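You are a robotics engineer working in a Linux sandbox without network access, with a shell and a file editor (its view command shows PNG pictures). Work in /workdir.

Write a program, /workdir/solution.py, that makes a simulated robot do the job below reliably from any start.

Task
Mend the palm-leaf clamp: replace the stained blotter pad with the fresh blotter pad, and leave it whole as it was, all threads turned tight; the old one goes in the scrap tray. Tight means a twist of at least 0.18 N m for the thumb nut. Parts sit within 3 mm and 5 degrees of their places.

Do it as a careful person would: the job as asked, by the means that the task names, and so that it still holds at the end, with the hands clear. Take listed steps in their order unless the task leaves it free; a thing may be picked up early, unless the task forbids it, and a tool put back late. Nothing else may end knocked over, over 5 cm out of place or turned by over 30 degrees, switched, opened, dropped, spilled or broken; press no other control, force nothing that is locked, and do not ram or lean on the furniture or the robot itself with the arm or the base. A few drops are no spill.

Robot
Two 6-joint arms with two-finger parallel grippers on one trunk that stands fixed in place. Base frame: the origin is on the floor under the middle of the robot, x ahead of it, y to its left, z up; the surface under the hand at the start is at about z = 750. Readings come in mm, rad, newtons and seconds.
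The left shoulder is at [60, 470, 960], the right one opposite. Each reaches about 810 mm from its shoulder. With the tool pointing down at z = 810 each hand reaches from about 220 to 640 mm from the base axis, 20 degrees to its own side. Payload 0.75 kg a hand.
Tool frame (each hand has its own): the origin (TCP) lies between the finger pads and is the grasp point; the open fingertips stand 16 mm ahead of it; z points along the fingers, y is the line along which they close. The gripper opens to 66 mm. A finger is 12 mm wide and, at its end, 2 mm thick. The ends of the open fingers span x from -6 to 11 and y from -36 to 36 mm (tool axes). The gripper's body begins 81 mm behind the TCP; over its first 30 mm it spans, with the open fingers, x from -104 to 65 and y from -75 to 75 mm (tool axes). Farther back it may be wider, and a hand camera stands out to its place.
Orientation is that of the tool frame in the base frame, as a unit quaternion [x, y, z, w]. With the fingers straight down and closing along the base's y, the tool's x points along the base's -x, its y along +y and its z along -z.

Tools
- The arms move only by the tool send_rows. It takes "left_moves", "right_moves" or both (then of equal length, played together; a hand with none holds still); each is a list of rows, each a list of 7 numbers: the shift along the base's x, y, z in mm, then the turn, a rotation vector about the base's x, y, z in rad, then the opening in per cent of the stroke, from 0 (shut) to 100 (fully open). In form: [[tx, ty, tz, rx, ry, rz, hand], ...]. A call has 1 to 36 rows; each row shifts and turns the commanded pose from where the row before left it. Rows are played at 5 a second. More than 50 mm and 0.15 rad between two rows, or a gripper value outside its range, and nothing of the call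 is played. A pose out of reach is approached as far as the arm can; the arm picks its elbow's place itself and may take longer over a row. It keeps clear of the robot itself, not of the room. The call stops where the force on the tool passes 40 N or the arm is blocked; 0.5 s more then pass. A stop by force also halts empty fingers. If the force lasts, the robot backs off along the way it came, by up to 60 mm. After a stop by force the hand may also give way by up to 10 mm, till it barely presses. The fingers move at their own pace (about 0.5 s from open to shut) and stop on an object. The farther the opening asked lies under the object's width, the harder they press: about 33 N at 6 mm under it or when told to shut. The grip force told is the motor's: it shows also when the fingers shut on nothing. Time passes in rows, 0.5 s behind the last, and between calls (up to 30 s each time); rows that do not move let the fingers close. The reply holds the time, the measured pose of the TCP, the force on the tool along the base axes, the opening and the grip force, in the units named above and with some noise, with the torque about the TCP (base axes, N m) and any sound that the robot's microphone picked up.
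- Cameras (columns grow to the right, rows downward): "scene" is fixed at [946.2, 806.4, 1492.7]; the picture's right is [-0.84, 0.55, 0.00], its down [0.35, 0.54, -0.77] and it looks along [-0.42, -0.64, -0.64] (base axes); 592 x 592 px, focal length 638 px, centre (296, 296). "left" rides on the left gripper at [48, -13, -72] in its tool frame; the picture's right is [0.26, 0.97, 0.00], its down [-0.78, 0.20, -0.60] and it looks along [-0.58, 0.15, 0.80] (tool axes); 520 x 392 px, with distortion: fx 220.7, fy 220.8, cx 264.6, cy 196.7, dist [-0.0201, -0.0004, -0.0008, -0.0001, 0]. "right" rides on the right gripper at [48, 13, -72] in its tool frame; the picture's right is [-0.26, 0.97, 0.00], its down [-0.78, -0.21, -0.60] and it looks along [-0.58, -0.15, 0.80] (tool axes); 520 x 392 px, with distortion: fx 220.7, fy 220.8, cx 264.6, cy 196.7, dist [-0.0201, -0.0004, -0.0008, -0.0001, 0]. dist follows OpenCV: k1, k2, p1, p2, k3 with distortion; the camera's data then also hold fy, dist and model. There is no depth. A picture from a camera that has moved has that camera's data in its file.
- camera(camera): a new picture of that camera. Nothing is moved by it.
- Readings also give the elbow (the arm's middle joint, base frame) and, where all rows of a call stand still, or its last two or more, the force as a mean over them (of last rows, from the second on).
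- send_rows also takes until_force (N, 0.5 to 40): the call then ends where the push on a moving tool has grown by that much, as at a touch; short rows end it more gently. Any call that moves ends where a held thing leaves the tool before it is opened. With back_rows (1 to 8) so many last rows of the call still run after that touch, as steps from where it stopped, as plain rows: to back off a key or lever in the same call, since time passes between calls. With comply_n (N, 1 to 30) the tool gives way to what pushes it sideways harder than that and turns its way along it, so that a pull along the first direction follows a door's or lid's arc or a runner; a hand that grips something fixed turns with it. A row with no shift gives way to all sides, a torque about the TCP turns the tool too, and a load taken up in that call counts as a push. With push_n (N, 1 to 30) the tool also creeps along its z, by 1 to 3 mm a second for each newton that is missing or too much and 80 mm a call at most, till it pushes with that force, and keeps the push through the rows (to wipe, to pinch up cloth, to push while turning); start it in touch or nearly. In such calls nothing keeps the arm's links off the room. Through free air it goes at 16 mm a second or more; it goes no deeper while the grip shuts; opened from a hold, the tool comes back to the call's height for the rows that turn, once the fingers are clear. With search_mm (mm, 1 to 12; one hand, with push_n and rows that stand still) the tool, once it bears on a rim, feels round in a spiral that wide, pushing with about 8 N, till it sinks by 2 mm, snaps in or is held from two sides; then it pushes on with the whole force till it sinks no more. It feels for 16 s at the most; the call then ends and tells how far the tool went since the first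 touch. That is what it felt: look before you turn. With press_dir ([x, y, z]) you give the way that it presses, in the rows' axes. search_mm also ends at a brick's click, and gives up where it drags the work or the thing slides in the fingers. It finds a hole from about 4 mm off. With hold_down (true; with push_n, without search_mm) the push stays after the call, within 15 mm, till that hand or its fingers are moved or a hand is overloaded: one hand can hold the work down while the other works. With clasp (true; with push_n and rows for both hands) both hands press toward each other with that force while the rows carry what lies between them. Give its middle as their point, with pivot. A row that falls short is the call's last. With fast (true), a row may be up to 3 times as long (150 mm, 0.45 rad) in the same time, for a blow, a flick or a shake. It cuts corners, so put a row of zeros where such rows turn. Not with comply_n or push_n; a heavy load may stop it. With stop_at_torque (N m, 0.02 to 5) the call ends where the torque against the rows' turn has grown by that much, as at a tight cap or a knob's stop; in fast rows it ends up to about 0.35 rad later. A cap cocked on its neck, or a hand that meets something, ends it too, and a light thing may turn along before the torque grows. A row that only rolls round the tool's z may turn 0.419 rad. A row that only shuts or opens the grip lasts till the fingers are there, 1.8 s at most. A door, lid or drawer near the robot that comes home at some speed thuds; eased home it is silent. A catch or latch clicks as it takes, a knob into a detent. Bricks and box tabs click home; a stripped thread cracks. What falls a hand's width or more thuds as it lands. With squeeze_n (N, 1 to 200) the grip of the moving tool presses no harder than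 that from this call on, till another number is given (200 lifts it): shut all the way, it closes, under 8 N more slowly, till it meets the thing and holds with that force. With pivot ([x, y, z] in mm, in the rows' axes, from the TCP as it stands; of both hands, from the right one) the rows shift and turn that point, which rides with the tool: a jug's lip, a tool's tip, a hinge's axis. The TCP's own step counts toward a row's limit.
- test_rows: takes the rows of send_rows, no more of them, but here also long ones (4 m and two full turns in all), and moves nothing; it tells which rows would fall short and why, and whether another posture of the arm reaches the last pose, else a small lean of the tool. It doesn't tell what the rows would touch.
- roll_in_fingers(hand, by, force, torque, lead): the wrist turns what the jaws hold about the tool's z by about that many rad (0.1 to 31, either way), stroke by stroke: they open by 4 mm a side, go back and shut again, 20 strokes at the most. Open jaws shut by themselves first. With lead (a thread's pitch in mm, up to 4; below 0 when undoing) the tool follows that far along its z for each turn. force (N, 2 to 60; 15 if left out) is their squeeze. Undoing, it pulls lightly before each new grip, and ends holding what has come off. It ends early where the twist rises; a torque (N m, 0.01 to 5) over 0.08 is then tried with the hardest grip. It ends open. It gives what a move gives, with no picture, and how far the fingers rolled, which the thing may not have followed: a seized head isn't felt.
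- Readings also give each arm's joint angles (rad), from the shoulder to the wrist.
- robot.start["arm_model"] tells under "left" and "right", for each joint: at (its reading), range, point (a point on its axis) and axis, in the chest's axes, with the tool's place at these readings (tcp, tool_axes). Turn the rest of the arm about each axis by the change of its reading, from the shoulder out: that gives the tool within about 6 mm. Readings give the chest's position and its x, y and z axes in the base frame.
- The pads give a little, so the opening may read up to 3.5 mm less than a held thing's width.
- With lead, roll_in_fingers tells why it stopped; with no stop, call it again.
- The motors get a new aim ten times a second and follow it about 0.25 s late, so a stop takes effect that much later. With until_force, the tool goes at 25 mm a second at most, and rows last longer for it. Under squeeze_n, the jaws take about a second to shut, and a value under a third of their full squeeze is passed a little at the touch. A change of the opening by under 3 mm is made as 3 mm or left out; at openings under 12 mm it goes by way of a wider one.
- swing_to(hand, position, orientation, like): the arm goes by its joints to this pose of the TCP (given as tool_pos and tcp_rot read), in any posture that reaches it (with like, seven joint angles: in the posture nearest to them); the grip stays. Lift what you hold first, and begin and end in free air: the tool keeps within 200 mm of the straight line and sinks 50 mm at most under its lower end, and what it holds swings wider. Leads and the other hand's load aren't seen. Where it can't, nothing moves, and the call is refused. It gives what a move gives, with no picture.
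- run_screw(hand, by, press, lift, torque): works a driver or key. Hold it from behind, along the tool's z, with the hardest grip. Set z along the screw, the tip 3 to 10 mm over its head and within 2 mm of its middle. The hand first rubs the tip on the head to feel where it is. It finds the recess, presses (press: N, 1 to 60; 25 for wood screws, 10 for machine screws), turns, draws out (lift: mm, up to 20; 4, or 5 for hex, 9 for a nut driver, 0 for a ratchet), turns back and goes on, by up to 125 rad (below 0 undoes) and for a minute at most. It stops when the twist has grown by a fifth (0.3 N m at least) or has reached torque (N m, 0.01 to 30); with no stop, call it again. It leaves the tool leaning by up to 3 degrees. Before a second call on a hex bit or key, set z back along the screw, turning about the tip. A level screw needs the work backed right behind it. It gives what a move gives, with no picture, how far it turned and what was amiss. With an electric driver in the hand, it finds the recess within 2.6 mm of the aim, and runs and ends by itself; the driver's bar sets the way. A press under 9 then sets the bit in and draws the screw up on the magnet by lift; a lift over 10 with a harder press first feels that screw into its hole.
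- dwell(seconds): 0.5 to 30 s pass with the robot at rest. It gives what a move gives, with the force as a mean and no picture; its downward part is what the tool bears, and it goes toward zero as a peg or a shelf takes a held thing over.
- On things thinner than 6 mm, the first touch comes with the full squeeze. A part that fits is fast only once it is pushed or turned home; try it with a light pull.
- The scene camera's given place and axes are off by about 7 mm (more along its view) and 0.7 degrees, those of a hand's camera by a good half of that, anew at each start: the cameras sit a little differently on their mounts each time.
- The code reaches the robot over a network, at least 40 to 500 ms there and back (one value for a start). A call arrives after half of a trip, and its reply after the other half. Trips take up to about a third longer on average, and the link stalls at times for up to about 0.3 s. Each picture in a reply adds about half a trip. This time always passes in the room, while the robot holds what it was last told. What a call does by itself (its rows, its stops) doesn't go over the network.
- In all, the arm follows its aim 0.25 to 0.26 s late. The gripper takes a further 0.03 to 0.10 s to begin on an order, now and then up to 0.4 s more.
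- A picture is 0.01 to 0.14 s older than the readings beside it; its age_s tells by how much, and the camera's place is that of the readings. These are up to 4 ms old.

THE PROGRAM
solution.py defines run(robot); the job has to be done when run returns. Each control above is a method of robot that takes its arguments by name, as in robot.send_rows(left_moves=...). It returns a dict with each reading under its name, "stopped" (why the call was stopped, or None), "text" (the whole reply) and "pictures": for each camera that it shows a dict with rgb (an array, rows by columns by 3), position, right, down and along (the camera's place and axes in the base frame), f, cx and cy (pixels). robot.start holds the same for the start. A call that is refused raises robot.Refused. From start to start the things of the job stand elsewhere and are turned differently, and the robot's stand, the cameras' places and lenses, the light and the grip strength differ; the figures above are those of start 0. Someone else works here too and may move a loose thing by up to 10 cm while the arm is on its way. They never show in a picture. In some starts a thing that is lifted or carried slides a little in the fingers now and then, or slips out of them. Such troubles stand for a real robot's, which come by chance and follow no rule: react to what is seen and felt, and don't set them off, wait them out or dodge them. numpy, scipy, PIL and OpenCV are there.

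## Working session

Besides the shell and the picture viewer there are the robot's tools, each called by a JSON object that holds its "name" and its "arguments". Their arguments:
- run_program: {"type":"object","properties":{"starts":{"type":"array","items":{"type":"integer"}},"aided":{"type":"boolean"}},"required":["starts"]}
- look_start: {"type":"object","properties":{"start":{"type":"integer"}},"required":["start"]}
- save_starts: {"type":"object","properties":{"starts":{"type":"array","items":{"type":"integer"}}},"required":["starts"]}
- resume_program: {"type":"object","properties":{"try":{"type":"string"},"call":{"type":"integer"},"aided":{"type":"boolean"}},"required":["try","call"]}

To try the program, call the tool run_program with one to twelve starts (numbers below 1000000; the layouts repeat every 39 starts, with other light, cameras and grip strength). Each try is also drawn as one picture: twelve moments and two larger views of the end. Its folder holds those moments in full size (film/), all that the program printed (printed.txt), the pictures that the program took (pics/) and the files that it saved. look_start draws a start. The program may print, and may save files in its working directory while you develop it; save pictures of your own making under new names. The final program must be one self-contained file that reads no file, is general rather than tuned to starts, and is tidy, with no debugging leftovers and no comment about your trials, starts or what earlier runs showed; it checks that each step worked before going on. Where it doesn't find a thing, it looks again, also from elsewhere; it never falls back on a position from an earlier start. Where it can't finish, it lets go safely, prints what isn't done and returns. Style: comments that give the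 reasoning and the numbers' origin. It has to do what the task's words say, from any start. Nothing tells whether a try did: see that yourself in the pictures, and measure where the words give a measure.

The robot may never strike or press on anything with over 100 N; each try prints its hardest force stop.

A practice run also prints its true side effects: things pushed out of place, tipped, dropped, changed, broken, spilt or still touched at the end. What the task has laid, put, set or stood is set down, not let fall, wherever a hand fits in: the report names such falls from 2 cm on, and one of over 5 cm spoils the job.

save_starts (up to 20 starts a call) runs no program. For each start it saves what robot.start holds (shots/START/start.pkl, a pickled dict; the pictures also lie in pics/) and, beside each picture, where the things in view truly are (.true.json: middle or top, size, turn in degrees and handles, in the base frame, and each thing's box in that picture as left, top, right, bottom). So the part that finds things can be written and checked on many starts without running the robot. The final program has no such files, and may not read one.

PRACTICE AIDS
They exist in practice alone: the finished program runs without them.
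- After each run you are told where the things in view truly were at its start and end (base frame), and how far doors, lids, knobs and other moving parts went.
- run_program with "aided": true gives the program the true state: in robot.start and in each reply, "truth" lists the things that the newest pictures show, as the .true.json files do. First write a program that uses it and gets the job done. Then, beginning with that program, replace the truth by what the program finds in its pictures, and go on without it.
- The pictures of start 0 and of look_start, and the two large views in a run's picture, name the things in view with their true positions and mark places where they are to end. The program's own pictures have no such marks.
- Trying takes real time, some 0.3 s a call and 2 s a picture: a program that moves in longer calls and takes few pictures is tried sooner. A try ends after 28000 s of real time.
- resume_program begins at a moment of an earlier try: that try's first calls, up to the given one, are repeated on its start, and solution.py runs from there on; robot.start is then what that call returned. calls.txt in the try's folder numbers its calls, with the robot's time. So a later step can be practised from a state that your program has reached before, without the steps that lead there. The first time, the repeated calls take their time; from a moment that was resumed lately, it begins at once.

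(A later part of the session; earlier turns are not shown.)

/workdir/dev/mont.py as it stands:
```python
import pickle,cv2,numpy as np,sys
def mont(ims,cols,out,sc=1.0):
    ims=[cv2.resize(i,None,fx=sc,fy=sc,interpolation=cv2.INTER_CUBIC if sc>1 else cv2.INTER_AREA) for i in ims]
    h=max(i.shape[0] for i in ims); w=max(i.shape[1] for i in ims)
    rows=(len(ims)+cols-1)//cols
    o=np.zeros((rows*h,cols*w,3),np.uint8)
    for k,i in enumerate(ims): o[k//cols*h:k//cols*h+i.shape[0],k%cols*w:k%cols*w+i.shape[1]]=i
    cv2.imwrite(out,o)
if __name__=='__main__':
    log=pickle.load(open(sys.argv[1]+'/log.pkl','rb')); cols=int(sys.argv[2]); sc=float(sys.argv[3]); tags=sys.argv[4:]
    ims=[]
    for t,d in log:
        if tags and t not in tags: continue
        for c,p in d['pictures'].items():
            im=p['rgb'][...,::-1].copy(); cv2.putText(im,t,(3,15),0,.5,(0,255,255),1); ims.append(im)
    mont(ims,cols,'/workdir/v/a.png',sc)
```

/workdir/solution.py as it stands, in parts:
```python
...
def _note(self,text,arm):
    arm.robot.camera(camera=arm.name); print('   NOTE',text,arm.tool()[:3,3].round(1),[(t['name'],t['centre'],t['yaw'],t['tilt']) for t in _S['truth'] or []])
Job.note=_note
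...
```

```bash
cd /workdir
sed -i "s/(t\['name'\],t\['centre'\],t\['yaw'\],t\['tilt'\]) for t in _S\['truth'\] or \[\]\]/(t['name'],t['centre'],t['yaw'],t['tilt']) for t in _S['truth'] or [] if 'centre' in t]/" dev/hooks.py; cut -c1-200 runs/022_start22/printed.txt | head -150
```

```text
=== #0 t=None STEP find the clamp, the tray and the fresh pad
#0 t=None survey []
#4 t=4.4 search ['clamp']
  #6 see l clamp  [(622, 0.91)] OK [422. -16. 750.] 91.3 true [410.0, -35.0, 797.0] -90.0 0 err [-0.32 -1.32  0.22  0.84 -1.28  0.65] 0.6s
#6 t=8.0 calibrate ['right']
  #9 see r clamp  [(460, 0.94)] OK [408.6 -40.8 750. ] 87.4 true [410.0, -35.0, 797.0] -90.0 0 err [ 0.55 -0.4  -0.02 -1.    0.37 -0.07] 0.7s
  #11 see r clamp still [(653, 0.9)] OK [407.9 -36.4 750. ] 91.5 true [410.0, -35.0, 797.0] -90.0 0 err [ 0.38 -0.48  0.08 -0.84  0.01 -4.61] 1.0s
  #13 see r clamp still [(319, 0.92)] OK [407.  -36.8 750. ] 91.2 true [410.0, -35.0, 797.0] -90.0 0 err [ 0.58 -0.58  0.35 -0.87 -0.08 -4.16] 0.5s
  #20 see l clamp still [(205, 0.39), (205, 0.37), (430, 0.73)] OK [401.3 -63.1 750. ] 93.3 true [410.0, -35.0, 797.0] -90.0 0 err [ 2.85  1.7  -3.4   0.57 -0.16  5.31] 2.2s
  #22 see l clamp still [(191, 0.81)] OK [393.1 -90.6 750. ] 81.5 true [410.0, -35.0, 797.0] -90.0 0 err [  2.65   5.8  -10.2    1.55   1.05  -6.83] 0.4s
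  #24 see l clamp still [(314, 0.85)] OK [393.9 -90.2 750. ] 81.5 true [410.0, -35.0, 797.0] -90.0 0 err [  2.57   5.77 -10.08   1.53   0.99  -6.9 ] 0.7s
#24 t=51.5 search ['scrap tray']
  #27 see r scrap tray  [(212, 0.84)] OK [ 380.9 -378.1  750. ] 91.6 true [380.0, -375.0, 761.0] -90.0 0 err [ 0.71 -0.56  0.41 -0.84 -0.01 -4.31] 0.2s
#27 t=59.7 search ['fresh pad']
  #29 see r fresh pad  [(125, 0.9)] OK [ 543.4 -368.4  750. ] 91.5 true [544.0, -368.0, 755.0] -90.0 0 err [ 0.75 -0.55  0.4  -0.82  0.01 -4.32] 0.2s
=== #29 t=61.9 STEP take the left nut off
#29 t=61.9 unscrew ['left', 'left nut']
  #32 see l left nut  [(17, 0.28)] FAIL [405.6  28.2 837. ] 0.0 true [410.0, 30.0, 845.0] -90.0 0 err [  2.57   5.77 -10.08   1.53   0.99  -6.9 ] 0.0s
  #33 see l left nut  [(60, 1.0)] OK [407.   -3.4 833.6] 0.0 true [410.0, 30.0, 845.0] -90.0 0 err [  2.59   5.7  -10.08   1.51   1.04  -6.89] 0.1s
  #35 see l left nut  [(60, 1.0)] OK [406.1  -0.6 832. ] 0.0 true [410.0, 30.0, 845.0] -90.0 0 err [  2.63   5.6  -10.07   1.49   1.11  -6.86] 0.0s
     down 0 [ 1.5  1.2 -2.6] [-0.1 -0.1  0.3] F [2.2, -1.9, 3.2] r 592
     down 0 [-1.1  0.3 -0.4] [ 0.4  0.  -0.3] F [-0.5, 1.1, 2.5] r 592
     down 0 [0.6 0.3 0.7] [-0.2  0.  -0.1] F [0.1, -0.7, 3.3] r 592
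  #39 see l left nut  [(60, 1.0)] OK [407.1  -1.3 832. ] 0.0 true [410.0, 30.0, 845.0] -90.0 0 err [  2.65   5.5  -10.06   1.48   1.14  -6.84] 0.0s
     down 6 [-0.4  0.1 -1.2] [0.1 0.2 0.1] F [-1.2, 1.8, 2.0] r 593
     sweep [-1.3  1.  -1.7] [ 0.4  0.6 -0.2] F [0.8, -1.9, -0.3] Mz -0.03 gap 25.1
     sweep [-0.5  0.3 -7.6] [0.2 0.2 0.3] F [5.0, -4.4, -1.3] Mz -0.01 gap 50.1
     sweep [-2.4  1.5 -6.3] [ 0.9  0.8 -0.6] F [-9.5, 12.9, -5.1] Mz -0.05 gap 25.1
     sweep [-0.7  1.1 -6.6] [0.7 0.4 0.2] F [-0.3, 0.8, -2.9] Mz 0.06 gap 49.0
     sweep [-4.9  1.1 -5.4] [ 1.1  1.2 -0.6] F [-12.2, 13.6, -7.7] Mz -0.05 gap 25.1
     sweep [-0.1  0.7 -5.4] [0.5 0.2 0.1] F [3.8, -5.5, -2.9] Mz 0.01 gap 50.1
  #54 see l left nut  [(60, 1.0)] OK [403.9  -0.1 833.4] 0.0 true [408.0, 30.0, 846.0] 75.0 0 err [  2.67   5.42 -10.05   1.46   1.17  -6.82] 0.0s
     sweep [-2.  -0.6  1.3] [ 0.2  0.4 -0.5] F [3.4, -5.7, 0.3] Mz -0.02 gap 25.2
     sweep [ 0.1 -2.8 -0.3] [-0.4 -0.2 -0.3] F [8.5, -11.1, -0.3] Mz 0.02 gap 49.2
     sweep [ 1.2 -0.5  0.7] [-0.1 -0.1 -0.4] F [0.0, -0.1, -1.3] Mz -0.07 gap 25.1
     sweep [-0.3  0.3 -1.2] [0.1 0.1 0.1] F [4.7, -5.5, -2.5] Mz 0.01 gap 50.1
     sweep [-1.2  0.4 -0.1] [ 0.3  0.4 -0.5] F [-5.2, 6.7, -4.0] Mz -0.03 gap 25.1
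     sweep [ 0.5 -1.2  1.2] [-0.2 -0.1  0.2] F [-0.1, -0.9, -3.1] Mz 0.0 gap 49.0
  #67 see l left nut  [(60, 1.0)] OK [401.7  -0.3 836.1] 0.0 true [405.0, 31.0, 848.0] -104.0 0 err [  2.68   5.35 -10.05   1.44   1.18  -6.82] 0.0s
     sweep [-3.  -0.4  6.8] [ 0.2  0.2 -0.9] F [-6.4, 8.0, -0.9] Mz -0.05 gap 25.2
     sweep [ 0.4 -1.8  4.1] [-0.4 -0.3 -0.3] F [2.0, -2.8, -1.8] Mz 0.01 gap 49.2
     sweep [-0.  -0.   5.2] [-0.2  0.1 -0.4] F [-7.9, 10.3, 1.2] Mz -0.05 gap 25.1
     sweep [ 0.5 -1.7  4.3] [-0.5 -0.3  0.1] F [-1.7, 2.9, -2.1] Mz 0.0 gap 50.1
     sweep [-0.  -0.1  5. ] [-0.2 -0.  -0.6] F [-1.8, 3.2, 0.7] Mz -0.06 gap 25.1
     sweep [ 0.7 -0.2  3. ] [-0.3 -0.2  0.1] F [-5.1, 7.4, -1.9] Mz 0.01 gap 50.1
  #80 see l left nut  [(60, 1.0)] OK [401.9  -1.7 838.1] 0.0 true [405.0, 30.0, 849.0] 75.0 0 err [  2.69   5.31 -10.05   1.43   1.19  -6.81] 0.0s
     sweep [0.5 1.7 7.6] [ 0.   0.1 -0.6] F [-2.8, 5.2, 1.3] Mz -0.06 gap 25.2
     sweep [-0.1  0.4  2.4] [-0.1 -0.2  0.1] F [-6.6, 7.9, -1.8] Mz 0.0 gap 49.2
     sweep [0.5 1.4 3.9] [ 0.1  0.3 -0.3] F [0.3, 0.4, 0.5] Mz -0.04 gap 25.1
     sweep [-0.8 -1.2  0. ] [-0.1  0.1 -0.4] F [6.0, -6.7, 0.6] Mz 0.02 gap 50.1
     sweep [-1.3 -0.8  5. ] [ 0.   0.2 -0.7] F [-3.8, 4.5, -0.4] Mz -0.03 gap 25.2
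     pull True [-1.   0.8 10.3] grip 26.5
  #93 hold left nut [(37, 0.93)] gap 25.2 moved [-2.3  0.3  0.5] [-0.  -0.1 -0. ] at [396.7   1.2 870.8] tilt [ 0.7 -1. ] true [401.0, 29.0, 875.0] -106.0 1
#93 t=221.9 set_down ['left']
  #95 hold left nut [(40, 1.0)] gap 25.2 moved [-0.3 -0.2  0.6] [-0.  -0.1  0. ] at [303.9 204.8 789.1] tilt [-0.1 -0.1] true [274.0, 249.0, 787.0] 165.0 0
     down 0 [-0.8 -2.1 -0.3] [-0.3 -0.4 -0.1] F [1.5, -1.5, 2.6] r 363
     down 0 [-0.8  0.2 -0.1] [-0.1  0.1 -0.1] F [2.4, -1.3, 2.9] r 363
     down 13 [-0.8 -0.7  0.1] [ 0.1 -0.1 -0. ] F [2.1, -0.6, 4.0] r 363
  #103 see l left nut  [(60, 1.0)] OK [302.8 205.8 753.1] -89.4 true [273.0, 249.0, 758.0] 165.0 0 err [  2.68   5.33 -10.02   1.43   1.16  -6.81] 0.0s
=== #103 t=243.3 STEP take the right nut off
#103 t=243.3 unscrew ['right', 'right nut']
  #106 see r right nut  [(60, 1.0)] OK [ 404.1 -100.1  837.3] -0.0 true [409.0, -100.0, 845.0] -88.0 0 err [ 0.75 -0.54  0.39 -0.82  0.01 -4.32] 0.0s
     down 0 [-0.4 -0.5  0.1] [ 0.2  0.2 -0.3] F [0.4, 0.0, 1.9] r 516
  #108 see r right nut  [(55, 0.92)] OK [404.7 -99.9 837.5] -0.0 true [409.0, -100.0, 845.0] -88.0 0 err [ 0.75 -0.53  0.39 -0.82  0.01 -4.32] 0.0s
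     down 6 [-0.9 -0.5 -0. ] [ 0.3 -0.1 -0.4] F [0.9, 2.2, 2.9] r 516
     sweep [ 0.9 -0.8 -1. ] [ 0.4 -0.5 -0.6] F [3.2, 2.8, -4.4] Mz -0.02 gap 26.6
     sweep [-0.7 -1.6 -0.3] [-0.1 -0.1  0.2] F [-2.3, -2.8, -1.9] Mz 0.02 gap 49.5
     sweep [ 2.5 -1.   0.4] [ 0.4 -0.6 -0.7] F [3.8, 4.1, -0.4] Mz -0.03 gap 25.9
     sweep [0.4 0.8 1.6] [ 0.3 -0.3 -0.1] F [1.3, 1.9, 0.1] Mz -0.02 gap 49.9
     sweep [ 0.1 -0.3  1.9] [ 0.2  0.1 -0.5] F [3.7, 3.5, 5.8] Mz -0.05 gap 25.2
     sweep [-0.2 -0.2  1.5] [0.1 0.  0.3] F [-3.1, -4.2, -0.8] Mz 0.0 gap 49.2
  #123 see r right nut  [(58, 0.97)] OK [ 404.8 -100.1  838.8] -0.0 true [409.0, -100.0, 846.0] 109.0 0 err [ 0.75 -0.53  0.38 -0.83  0.   -4.32] 0.0s
     sweep [ 1.2 -0.2  1.9] [ 0.2 -0.2 -0.6] F [4.0, 3.7, 3.6] Mz -0.02 gap 25.1
     sweep [-0.  -0.6  1.1] [-0.1 -0.1 -0.1] F [-3.1, -2.6, -0.6] Mz -0.04 gap 50.1
     sweep [ 0.9 -0.3  1.4] [ 0.3 -0.1 -0.6] F [-1.6, -1.5, 3.8] Mz -0.08 gap 25.1
     sweep [-0.4  0.5  1.2] [0.1 0.  0.3] F [-0.6, -1.0, 1.9] Mz 0.01 gap 49.0
     sweep [ 0.9 -0.2  1.6] [ 0.3 -0.1 -0.7] F [-0.1, -1.6, 3.2] Mz -0.02 gap 25.1
     sweep [0.3 0.6 0.9] [ 0.1 -0.3  0.1] F [-2.3, -2.9, 0.1] Mz 0.05 gap 50.1
  #136 see r right nut  [(58, 0.97)] OK [ 405.  -100.2  840.1] -0.0 true [409.0, -100.0, 848.0] -70.0 0 err [ 0.75 -0.53  0.38 -0.83 -0.   -4.32] 0.0s
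     sweep [-0.1  0.1  1.4] [ 0.2 -0.  -0.9] F [-4.6, -4.0, 1.4] Mz -0.02 gap 25.1
     sweep [-0.2  0.6  1.3] [ 0.3  0.1 -0. ] F [2.5, 2.7, 1.7] Mz -0.02 gap 49.0
     sweep [-0.1  0.1  1.5] [ 0.1 -0.  -0.6] F [-1.6, -0.8, 5.6] Mz -0.05 gap 25.1
     sweep [-0.3  0.1  1. ] [ 0.1  0.1 -0.1] F [-2.1, -2.1, 0.8] Mz 0.05 gap 50.1
     sweep [0.2 0.1 1.3] [ 0.1 -0.1 -0.5] F [-0.6, 0.9, 4.2] Mz -0.04 gap 25.1
     sweep [0.3 0.7 0.8] [ 0.2 -0.1  0.2] F [2.8, 1.1, 0.2] Mz -0.06 gap 49.0
  #149 see r right nut  [(58, 0.97)] OK [ 404.7 -100.3  841.7] -0.0 true [409.0, -100.0, 849.0] 110.0 0 err [ 0.76 -0.53  0.37 -0.83 -0.01 -4.33] 0.0s
     sweep [0.1 0.4 0.8] [-0.  -0.  -0.6] F [-1.8, -1.6, 5.9] Mz -0.03 gap 25.1
     sweep [ 0.4  0.5 -0.3] [ 0.1 -0.1 -0. ] F [1.1, 1.7, 1.8] Mz -0.02 gap 50.1
     sweep [ 0.3  0.5 -0.1] [-0.  -0.1 -0.5] F [0.7, 2.0, 2.3] Mz 0.03 gap 25.1
     sweep [ 0.   0.  -0.9] [-0.2 -0.  -0.1] F [1.1, 0.3, 0.5] Mz -0.01 gap 49.0
     sweep [ 0.3 -0.1 -1. ] [-0.   0.1 -0.2] F [-0.2, -1.3, 0.1] Mz -0.02 gap 25.1
     pull False [-0.1 -0.2  0.3] grip 29.3
     sweep [ 0.5  0.2 -0.8] [ 0.1 -0.1 -0. ] F [2.8, 2.9, 1.2] Mz -0.05 gap 50.1
  #165 see r right nut  [(58, 0.97)] OK [ 404.8 -100.7  842.4] -0.0 true [408.0, -100.0, 850.0] -70.0 0 err [ 0.76 -0.53  0.37 -0.83 -0.02 -4.33] 0.0s
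     sweep [-0.3 -0.1 -0.7] [-0.  -0.  -0.5] F [2.0, 1.6, 0.4] Mz -0.02 gap 25.1
     sweep [-1.5 -1.3 -2.3] [-0.5  0.2 -0. ] F [-2.1, -1.4, -0.6] Mz 0.03 gap 49.0
     sweep [ 1.8 -0.1 -0.6] [ 0.3 -0.1 -0.6] F [2.5, 2.6, -1.1] Mz -0.01 gap 25.1
     pull False [-0.9 -0.  -0.2] grip 29.9
     sweep [ 0.3 -1.  -0.9] [ 0.1  0.1 -0.1] F [-0.2, -0.7, 0.1] Mz -0.02 gap 50.1
     sweep [ 0.  -0.1  0.4] [-0.  -0.  -0.4] F [-2.3, -2.7, 0.5] Mz 0.0 gap 25.2
     sweep [-0.2  0.4  1.1] [ 0.1  0.1 -0. ] F [-1.4, -1.5, 0.0] Mz -0.03 gap 49.2
  #181 see r right nut  [(56, 0.93)] OK [ 404.9 -101.3  841.9] -0.0 true [408.0, -101.0, 850.0] 112.0 0 err [ 0.76 -0.54  0.38 -0.84 -0.02 -4.33] 0.0s
     sweep [0.5 1.1 1.7] [ 0.1 -0.  -0.6] F [-1.8, -1.7, 1.5] Mz -0.01 gap 25.1
     pull False [0.7 0.  0.1] grip 29.6
     sweep [0.4 1.2 1.3] [ 0.2 -0.1  0.1] F [2.3, 2.3, 1.5] Mz -0.03 gap 50.1
     sweep [-0.1  1.2  1.2] [ 0.2 -0.1 -0.6] F [-0.2, -0.3, 5.0] Mz 0.0 gap 25.2
     sweep [-0.6  0.4  0.4] [-0.   0.1 -0.1] F [-1.4, -1.5, 1.3] Mz -0.05 gap 49.2
     sweep [0.5 0.6 0.4] [ 0.1 -0.1 -0.2] F [-0.8, -2.1, 0.5] Mz -0.02 gap 25.1
     pull False [0.1 0.3 0.1] grip 29.8
     sweep [-0.9 -0.2  0.2] [-0.3  0.1  0.2] F [-1.6, -1.7, 1.9] Mz -0.04 gap 50.1
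  #200 see r right nut  [(59, 0.98)] OK [ 404.5 -100.2  842.8] -0.0 true [408.0, -101.0, 850.0] -68.0 0 err [ 0.75 -0.54  0.37 -0.84 -0.03 -4.33] 0.0s
Trying again: the right nut doesn't come off.
#201 t=424.3 recover []
END 429.3
Traceback (most recent call last):
  File "solution.py", line 1471, in run
    try: _run(_Rob(robot))
         ~~~~^^^^^^^^^^^^^
  File "solution.py", line 1460, in _run
    if _CK is None: return orig(robot)
                           ~~~~^^^^^^^
  File "solution.py", line 1372, in run
    Job(robot).work()
    ~~~~~~~~~~~~~~~^^
  File "solution.py", line 1365, in work
    self.attempt(*self.steps[0][1:])
    ~~~~~~~~~~~~^^^^^^^^^^^^^^^^^^^^
  File "solution.py", line 1449, in attempt
    print(f"=== #{_S['n']} t={_S.get('t')} STEP",self.steps[0][0]); _pk.dump((self,_S['n']),open(f"ck_{_S['n']}.pkl",'wb')); _att(self,step,*things)
                                                                                                                             ~~~~^^^^^^^^^^^^^^^^^^^
  File "solution.py", line 1356, in attempt
    self.recover()
    ~~~~~~~~~~~~^^
  File "solution.py", line 1441, in g
    print(f"#{_S['n']} t={_S.get('t')} {name}",[getattr(x,'name','') for x in a if hasattr(x,'name')]); r=f(self,*a,**k)
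                                                                                                          ~^^^^^^^^^^^^^
  File "solution.py", line 1345, in recover
    self.note("recover", arm)
    ~~~~~~~~~^^^^^^^^^^^^^^^^
  File "solution.py", line 1436, in _note
    arm.robot.camera(camera=arm.name); print('   NOTE',text,arm.tool()[:3,3].round(1),[(t['name'],t['centre'],t['yaw'],t['tilt']) for t in _S['truth'] or []])
                                                                                                  ~^^^^^^^^^^
KeyError: 'centre'
```

```bash
cd /workdir && for s in 1 11 16; do echo == $s; grep -n -B1 "pull" runs/022_start$s/printed.txt | cut -c1-150; done; sed -n 1,22p runs/022_start1/printed.txt | cut -c1-200;  sed -n 1,18p runs/022_start11/printed.txt | cut -c1-200;  sed -n 1,18p runs/022_start16/printed.txt | cut -c1-200
```

```text
== 1
50-     sweep [-1.7 -0.2  0.5] [ 0.2  0.1 -0.6] F [1.0, -2.4, 9.9] Mz -0.04 gap 25.1
51:     pull False [-0.3  0.4  0.4] grip 27.9
--
56-     sweep [-1.7 -0.6 -0.8] [ 0.2  0.1 -0.4] F [-4.6, 2.2, 1.3] Mz 0.0 gap 25.1
57:     pull False [-0.   0.   1.4] grip 27.5
--
62-     sweep [-3.2 -0.3 -0.1] [ 0.4  0.3 -0.6] F [-8.3, 4.5, 3.5] Mz -0.03 gap 25.1
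63:     pull False [ 0.8 -0.   0.4] grip 27.8
--
67-     sweep [-2.3 -0.4 -0.1] [ 0.3  0.3 -0.6] F [-2.6, 0.7, 6.7] Mz -0.04 gap 25.1
68:     pull True [ 0.3 -0.2  3.9] grip 27.9
--
138-     sweep [-1.8 -0.9 -0. ] [ 0.4  0.  -0.4] F [-0.9, -0.2, 2.9] Mz -0.01 gap 25.1
139:     pull True [0.3 0.3 5.7] grip 24.5
--
357-     sweep [ 1.8 -0.   0.9] [ 0.1  0.4 -0.1] F [9.1, -6.7, -0.1] Mz 0.0 gap 25.1
358:     pull False [-3.3  0.6  0.5] grip 27.3
== 11
50-     sweep [-2.1 -0.4 -0.5] [ 0.3  0.4 -0.4] F [-5.2, 2.0, 0.6] Mz -0.03 gap 25.2
51:     pull True [-0.7  0.4  5. ] grip 26.1
--
118-     sweep [-0.5 -1.   0.6] [-0.1  0.2 -0.3] F [-4.9, 2.3, 1.7] Mz 0.03 gap 25.1
119:     pull True [ 0.4 -0.2  9.8] grip 29.5
== 16
52-     sweep [-2.1 -0.1  0.4] [ 0.1  0.2 -0.7] F [2.6, -2.6, 2.6] Mz 0.0 gap 25.4
53:     pull True [-1.2  1.   3.9] grip 26.3
--
97-     sweep [1.2 0.2 2. ] [ 0.1 -0.  -0.4] F [-5.1, -4.8, 0.2] Mz 0.05 gap 25.4
98:     pull True [ 0.  -0.2  3.8] grip 24.9
=== #0 t=None STEP find the clamp, the tray and the fresh pad
#0 t=None survey []
#4 t=3.3 search ['clamp']
  #6 see l clamp  [(492, 0.91)] OK [454.8 114.2 750. ] 90.8 true [460.0, 115.0, 797.0] -90.0 0 err [ 0.42 -0.33  0.07 -0.2   0.22 -0.06] 0.5s
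#6 t=6.3 calibrate ['left']
  #8 see l clamp  [(479, 0.95)] OK [458.1 111.2 750. ] 90.6 true [460.0, 115.0, 797.0] -90.0 0 err [ 0.47  0.26 -0.65 -0.25  0.31 -0.04] 0.4s
  #10 see l clamp still [(506, 0.95)] OK [458.2 111.1 750. ] 89.8 true [460.0, 115.0, 797.0] -90.0 0 err [ 0.57  0.46 -0.92 -0.29  0.5  -0.67] 0.7s
  #12 see l clamp still [(155, 0.99)] OK [458.8 114.  750. ] 89.9 true [460.0, 115.0, 797.0] -90.0 0 err [ 0.33  0.18 -0.58 -0.32  0.48 -0.79] 0.1s
  #19 see r clamp still [(574, 0.93)] OK [458.6 114.2 750. ] 89.7 true [460.0, 115.0, 797.0] -90.0 0 err [-0.86 -0.36  0.31  1.95  0.78 -1.21] 0.9s
  #21 see r clamp still [(268, 0.91)] OK [459.  114.3 750. ] 89.9 true [460.0, 115.0, 797.0] -90.0 0 err [-0.93 -0.07 -0.28  1.97  1.12 -1.52] 0.5s
  #23 see r clamp still [(484, 0.93)] OK [459.  114.2 750. ] 90.0 true [460.0, 115.0, 797.0] -90.0 0 err [-0.97 -0.02 -0.39  1.98  1.24 -1.56] 0.7s
#23 t=38.0 search ['scrap tray']
  #25 see r scrap tray  [(185, 0.87)] OK [ 428.  -226.8  750. ] 89.9 true [430.0, -225.0, 761.0] -90.0 0 err [-0.86  0.27 -0.95  1.91  1.83 -1.48] 0.2s
#25 t=40.1 search ['fresh pad']
  #27 see r fresh pad  [(134, 1.0)] OK [ 579.5 -294.6  750. ] 85.3 true [580.0, -292.0, 755.0] 85.0 0 err [-0.88  0.31 -1.02  1.96  1.89 -1.48] 0.1s
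=== #27 t=41.9 STEP take the left nut off
#27 t=41.9 unscrew ['left', 'left nut']
  #30 see l left nut  [(60, 1.0)] OK [460.6 177.9 837.3] -0.0 true [460.0, 180.0, 845.0] -90.0 0 err [ 0.32  0.18 -0.58 -0.32  0.48 -0.78] 0.0s
     down 0 [-1.6 -3.1 -0.3] [-0.1  0.1 -0.1] F [1.1, -0.7, 3.0] r 506
     down 0 [-2.4 -1.3  0.8] [ 0.3  0.2 -0.1] F [0.2, -0.9, 2.5] r 506
     down 0 [ 1.2 -0.2  0.5] [0.1 0.  0. ] F [1.1, -0.3, 3.6] r 506
     down 0 [-0.5 -0.4  0.2] [-0.1 -0.1  0.3] F [0.8, -0.5, 3.0] r 506
=== #0 t=None STEP find the clamp, the tray and the fresh pad
#0 t=None survey []
#4 t=4.8 search ['clamp']
  #6 see l clamp  [(503, 0.96)] OK [508.4 166.1 750. ] 89.4 true [510.0, 165.0, 797.0] -90.0 0 err [ 1.27 -0.41  0.15 -1.79 -1.23  0.49] 0.2s
#6 t=7.7 calibrate ['left']
  #8 see l clamp  [(503, 0.97)] OK [511.5 159.5 750. ] 88.8 true [510.0, 165.0, 797.0] -90.0 0 err [ 1.19  0.17 -0.46 -1.79 -1.5  -0.12] 0.2s
  #10 see l clamp still [(499, 0.94)] OK [512.4 161.1 750. ] 89.0 true [510.0, 165.0, 797.0] -90.0 0 err [ 1.27  0.32 -0.56 -1.9  -1.43  0.29] 0.7s
  #12 see l clamp still [(137, 0.93)] OK [512.2 161.8 750. ] 89.5 true [510.0, 165.0, 797.0] -90.0 0 err [ 1.39  0.28 -0.55 -2.   -1.35  1.05] 0.3s
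  #19 see r clamp still [(566, 0.89)] OK [512.1 161.7 750. ] 89.7 true [510.0, 165.0, 797.0] -90.0 0 err [-0.91  0.46 -0.22 -0.49  0.18  1.21] 0.8s
  #21 see r clamp still [(208, 0.82)] OK [511.8 161.5 750. ] 89.4 true [510.0, 165.0, 797.0] -90.0 0 err [-0.3   0.32 -0.13 -0.99  0.43  2.16] 0.4s
  #23 see r clamp still [(309, 0.87)] OK [511.7 161.4 750. ] 89.5 true [510.0, 165.0, 797.0] -90.0 0 err [-0.29  0.19  0.08 -1.01  0.34  2.09] 0.5s
#23 t=39.5 search ['scrap tray']
  #25 see r scrap tray  [(162, 0.83)] OK [ 478.8 -180.   750. ] 89.6 true [480.0, -175.0, 761.0] -90.0 0 err [ 0.23  0.54 -1.11 -1.41  1.83  2.47] 0.3s
#25 t=41.4 search ['fresh pad']
  #27 see r fresh pad  [(213, 1.0)] OK [ 612.  -200.9  750. ] 95.8 true [614.0, -194.0, 755.0] -84.0 0 err [ 0.14  0.58 -1.21 -1.24  1.93  2.42] 0.1s
=== #27 t=43.1 STEP take the left nut off
#27 t=43.1 unscrew ['left', 'left nut']
  #30 see l left nut  [(60, 1.0)] OK [514.7 225.8 837.2] -0.0 true [510.0, 230.0, 845.0] -90.0 0 err [ 1.39  0.28 -0.55 -2.   -1.35  1.06] 0.0s
=== #0 t=None STEP find the clamp, the tray and the fresh pad
#0 t=None survey []
#4 t=3.2 search ['clamp']
  #6 see l clamp  [(525, 0.95)] OK [411.4  18.4 750. ] 90.0 true [410.0, 15.0, 797.0] -90.0 0 err [-0.05 -0.42  0.03  0.55 -0.45  0.27] 0.2s
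#6 t=6.1 calibrate ['left']
  #8 see l clamp  [(441, 0.92)] OK [413.9  12.4 750. ] 89.6 true [410.0, 15.0, 797.0] -90.0 0 err [-0.14  0.43 -0.99  0.69 -0.5  -0.21] 0.7s
  #10 see l clamp still [(512, 0.96)] OK [413.8  12.  750. ] 89.4 true [410.0, 15.0, 797.0] -90.0 0 err [-0.02  0.77 -1.52  0.7  -0.26 -0.29] 0.2s
  #12 see l clamp still [(152, 1.0)] OK [413.9  13.4 750. ] 89.9 true [410.0, 15.0, 797.0] -90.0 0 err [ 0.02  0.68 -1.41  0.68 -0.22  0.29] 0.1s
  #19 see r clamp still [(466, 0.93)] OK [414.   12.9 750. ] 90.0 true [410.0, 15.0, 797.0] -90.0 0 err [ 1.46  0.53 -1.02 -5.76 -0.81  0.47] 0.7s
  #21 see r clamp still [(273, 0.96)] OK [413.3  12.7 750. ] 89.7 true [410.0, 15.0, 797.0] -90.0 0 err [ 1.68  0.72 -1.31 -5.97 -0.45  1.01] 0.1s
  #23 see r clamp still [(639, 0.94)] OK [412.9  11.8 750. ] 89.9 true [410.0, 15.0, 797.0] -90.0 0 err [ 1.86  0.65 -1.03 -6.17 -0.46  0.94] 1.0s
#23 t=34.6 search ['scrap tray']
  #25 see r scrap tray  [(195, 0.82)] OK [ 396.7 -342.5  750. ] 89.1 true [394.0, -337.0, 761.0] 89.0 0 err [ 2.06  0.91 -1.61 -6.38  0.25  0.92] 0.3s
#25 t=36.9 search ['fresh pad']
  #27 see r fresh pad  [(158, 0.96)] OK [ 529.1 -390.1  750. ] 86.9 true [527.0, -382.0, 755.0] -93.0 0 err [ 2.06  0.93 -1.63 -6.36  0.26  0.93] 0.1s
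=== #27 t=38.6 STEP take the left nut off
#27 t=38.6 unscrew ['left', 'left nut']
  #31 see l left nut  [(60, 1.0)] OK [415.8  77.3 837.3] -0.0 true [410.0, 80.0, 845.0] -90.0 0 err [ 0.01  0.68 -1.41  0.68 -0.23  0.29] 0.0s
```

```bash
cd /workdir && python dev/rp.py 022_start22 3 1.0 6 9 11 20 22 24
```

```text
6 locate clamp True [(622, 0.91)] [422. -16. 750.] 91.3
9 locate clamp True [(460, 0.94)] [408.6 -40.8 750. ] 87.4
11 locate clamp True [(653, 0.9)] [407.9 -36.4 750. ] 91.5
20 locate clamp True [(205, 0.39), (205, 0.37), (430, 0.73)] [401.3 -63.1 750. ] 93.3
22 locate clamp True [(191, 0.81)] [393.1 -90.6 750. ] 81.5
24 locate clamp True [(314, 0.85)] [393.9 -90.2 750. ] 81.5
```

View /workdir/v/a.png

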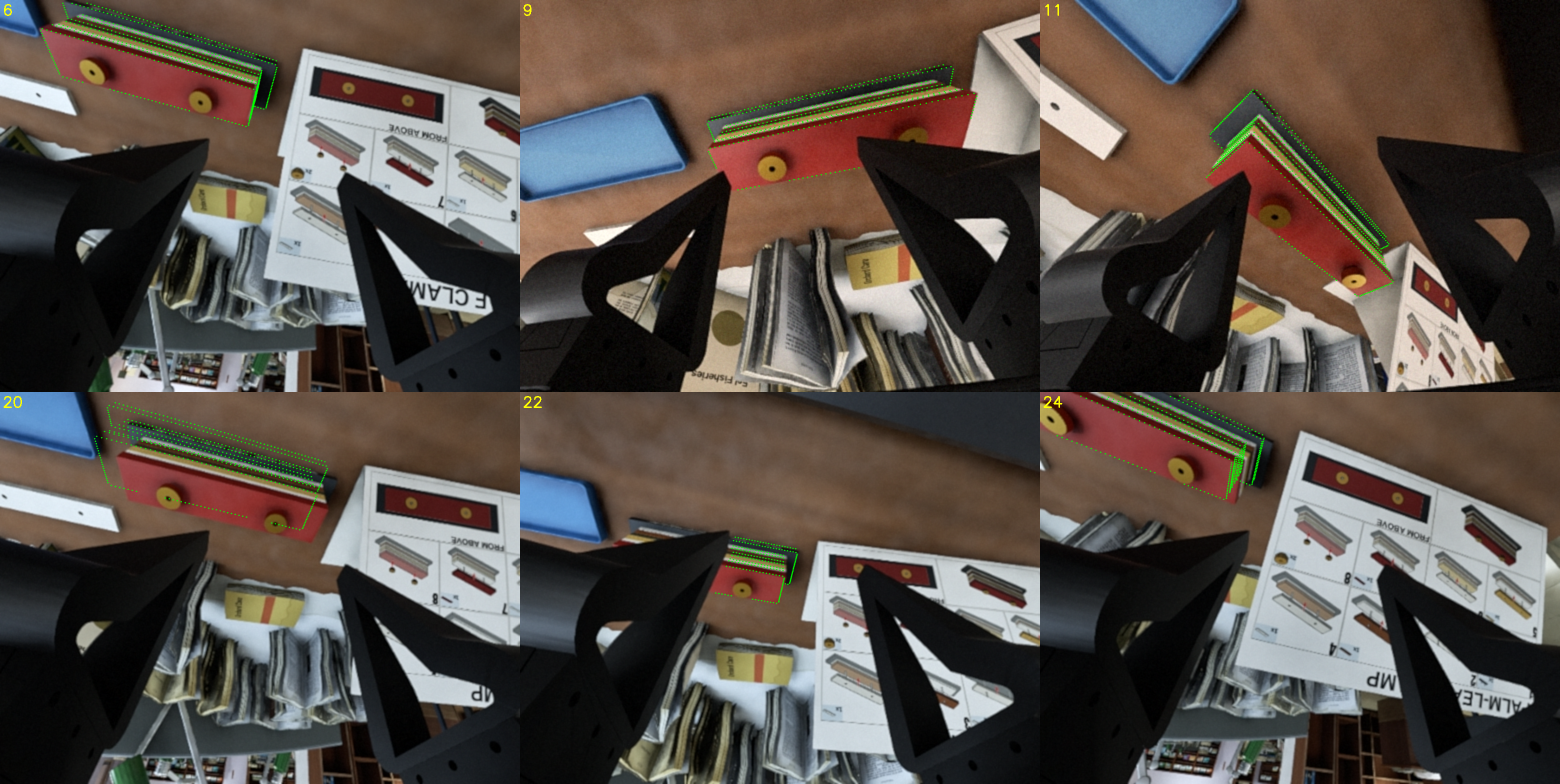

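```bash
cd /workdir && sed -n '/STEP take the board/,/Trying/p' runs/022_start16/printed.txt | cut -c1-190
```

```text
=== #175 t=307.6 STEP take the board off
#175 t=307.6 take_plate ['left', 'board']
  #178 see l clamp  [(131, 0.89)] OK [414.2  12.6 750. ] 89.9 true [410.0, 15.0, 797.0] -90.0 0 err [-0.    0.67 -1.45  0.71 -0.27  0.23] 0.3s
     down 0 [ 0.5  2.1 -6.3] [0.4 0.4 0. ] F [0.8, -2.0, 3.0] r 571
     down 0 [ 0.3  1.6 -3.2] [0.4 0.2 0. ] F [1.0, -0.7, 2.9] r 571
     down 0 [-0.3  0.7 -1.7] [0.2 0.2 0.4] F [-3.8, 4.9, 1.6] r 571
     down 0 [-0.3 -0.3  0.5] [-0.2 -0.2 -0.2] F [1.4, -1.6, 3.6] r 571
  #183 see l clamp  [(128, 0.9)] OK [414.4  13.  750. ] 89.9 true [410.0, 15.0, 797.0] -90.0 0 err [ 0.    0.67 -1.45  0.72 -0.25  0.24] 0.3s
     down 17 [-0.5 -1.2 -0.3] [-0.   0.3  0.2] F [3.0, -1.7, 3.1] r 571
  #188 hold board [(115, 0.99)] gap 53.4 moved [-0.1  0.   0.5] [ 0.2 -0.1  0.1] at [411.6  15.1 860.3] tilt [ 0.7 -0.8] true [407.0, 17.0, 860.0] -90.0 1
#188 t=334.7 set_down ['left']
  #190 hold board [(116, 1.0)] gap 53.4 moved [-0.  -0.1 -0. ] [0.3 0.  0. ] at [253.7 225.8 786.8] tilt [0.2 0.2] true [247.0, 230.0, 786.0] -90.0 0
     down 0 [ 1.8 -1.5  0.7] [-0.3 -0.4  0.7] F [1.1, -0.8, 1.6] r 291
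     down 0 [-0.7 -2.2 -0.2] [-0.1  0.2 -0.1] F [-0.3, 0.1, 1.5] r 291
     down 0 [1.6 0.3 0.5] [-0.1 -0.4  0.2] F [1.7, -1.5, 2.9] r 291
     down 0 [-0.5  1.3 -0.1] [-0.1  0.4  0.2] F [0.3, 0.8, 2.7] r 291
     down 13 [-0.7  0.1  1.3] [ 0.2 -0.3  0. ] F [0.9, 0.5, 8.8] r 291
  #200 see l board  [(128, 1.0)] OK [248.6 231.6 750. ] 90.0 true [242.0, 235.0, 758.0] -90.0 0 err [ 0.    0.66 -1.34  0.71 -0.26  0.23] 0.1s
=== #200 t=356.1 STEP take the top pad off
#200 t=356.1 take_plate ['left', 'top pad']
  #202 see l clamp  [(172, 0.96)] OK [412.8  13.6 750. ] 90.0 true [410.0, 15.0, 797.0] -90.0 0 err [ 0.02  0.78 -1.43  0.72 -0.25  0.23] 0.1s
     down 0 [-4.2  1.8 -5.6] [1.2 0.4 0. ] F [2.1, -1.8, 3.8] r 567
     down 0 [-2.   1.2 -3.2] [0.5 0.5 0. ] F [-0.8, 0.7, 2.7] r 567
     down 0 [ 0.9 -0.9  1.4] [-0.2 -0.  -0.1] F [1.4, -3.0, 2.9] r 567
     down 0 [0.1 0.5 1.2] [0.1 0.1 0.2] F [-0.2, 0.9, 2.6] r 567
  #207 see l clamp  [(159, 0.95)] OK [413.3  13.2 750. ] 90.1 true [410.0, 15.0, 797.0] -90.0 0 err [ 0.02  0.77 -1.43  0.77 -0.28  0.21] 0.1s
     down 11 [-1.3  0.9  0.8] [-0.2 -0.   0.2] F [0.8, -1.7, 3.0] r 567
  #212 hold top pad [(116, 1.0)] gap 49.5 moved [ 0.8  0.1 -2.5] [-0.1 -5.2  0.1] at [412.4  12.9 851.8] tilt [-0.1 -5.3] true [408.0, 15.0, 852.0] -90.0 5
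#212 t=377.5 set_down ['left']
  #214 hold top pad [(116, 1.0)] gap 49.5 moved [ 0.1 -0.  -0.2] [ 0.1 -0.5  0. ] at [256.1 227.4 803.4] tilt [-0.4  0.1] true [249.0, 232.0, 803.0] -90.0 1
     down 0 [ 5.  -6.3  2. ] [-0.8 -1.1 -0.5] F [1.5, 0.7, 10.2] r 271
     down 0 [ 1.2 -2.   1.5] [-0.4 -0.2 -0.4] F [1.2, 1.4, 14.6] r 271
     down 0 [ 0.4 -0.9  1.3] [ 0.  -0.3  0.1] F [-2.2, 4.1, 23.4] r 271
     down 13 [ 1.3 -2.1  3.2] [-0.7  0.   0.1] F [-5.0, 5.9, 32.1] r 271
  #223 see l top pad  [(72, 0.53), (71, 0.53)] FAIL [250.  229.3 766. ] 90.1 true [243.0, 236.0, 784.0] -90.0 0 err [ 0.02  0.77 -1.43  0.77 -0.28  0.21] 0.4s
  #224 see l top pad  [(71, 0.53), (48, 0.38), (45, 0.27), (72, 0.53)] FAIL [250.  229.3 766. ] 90.1 true [243.0, 236.0, 784.0] -90.0 0 err [ 0.02  0.77 -1.43  0.77 -0.28  0.21] 0.9s
Trying again: the top pad isn't where it was.
```

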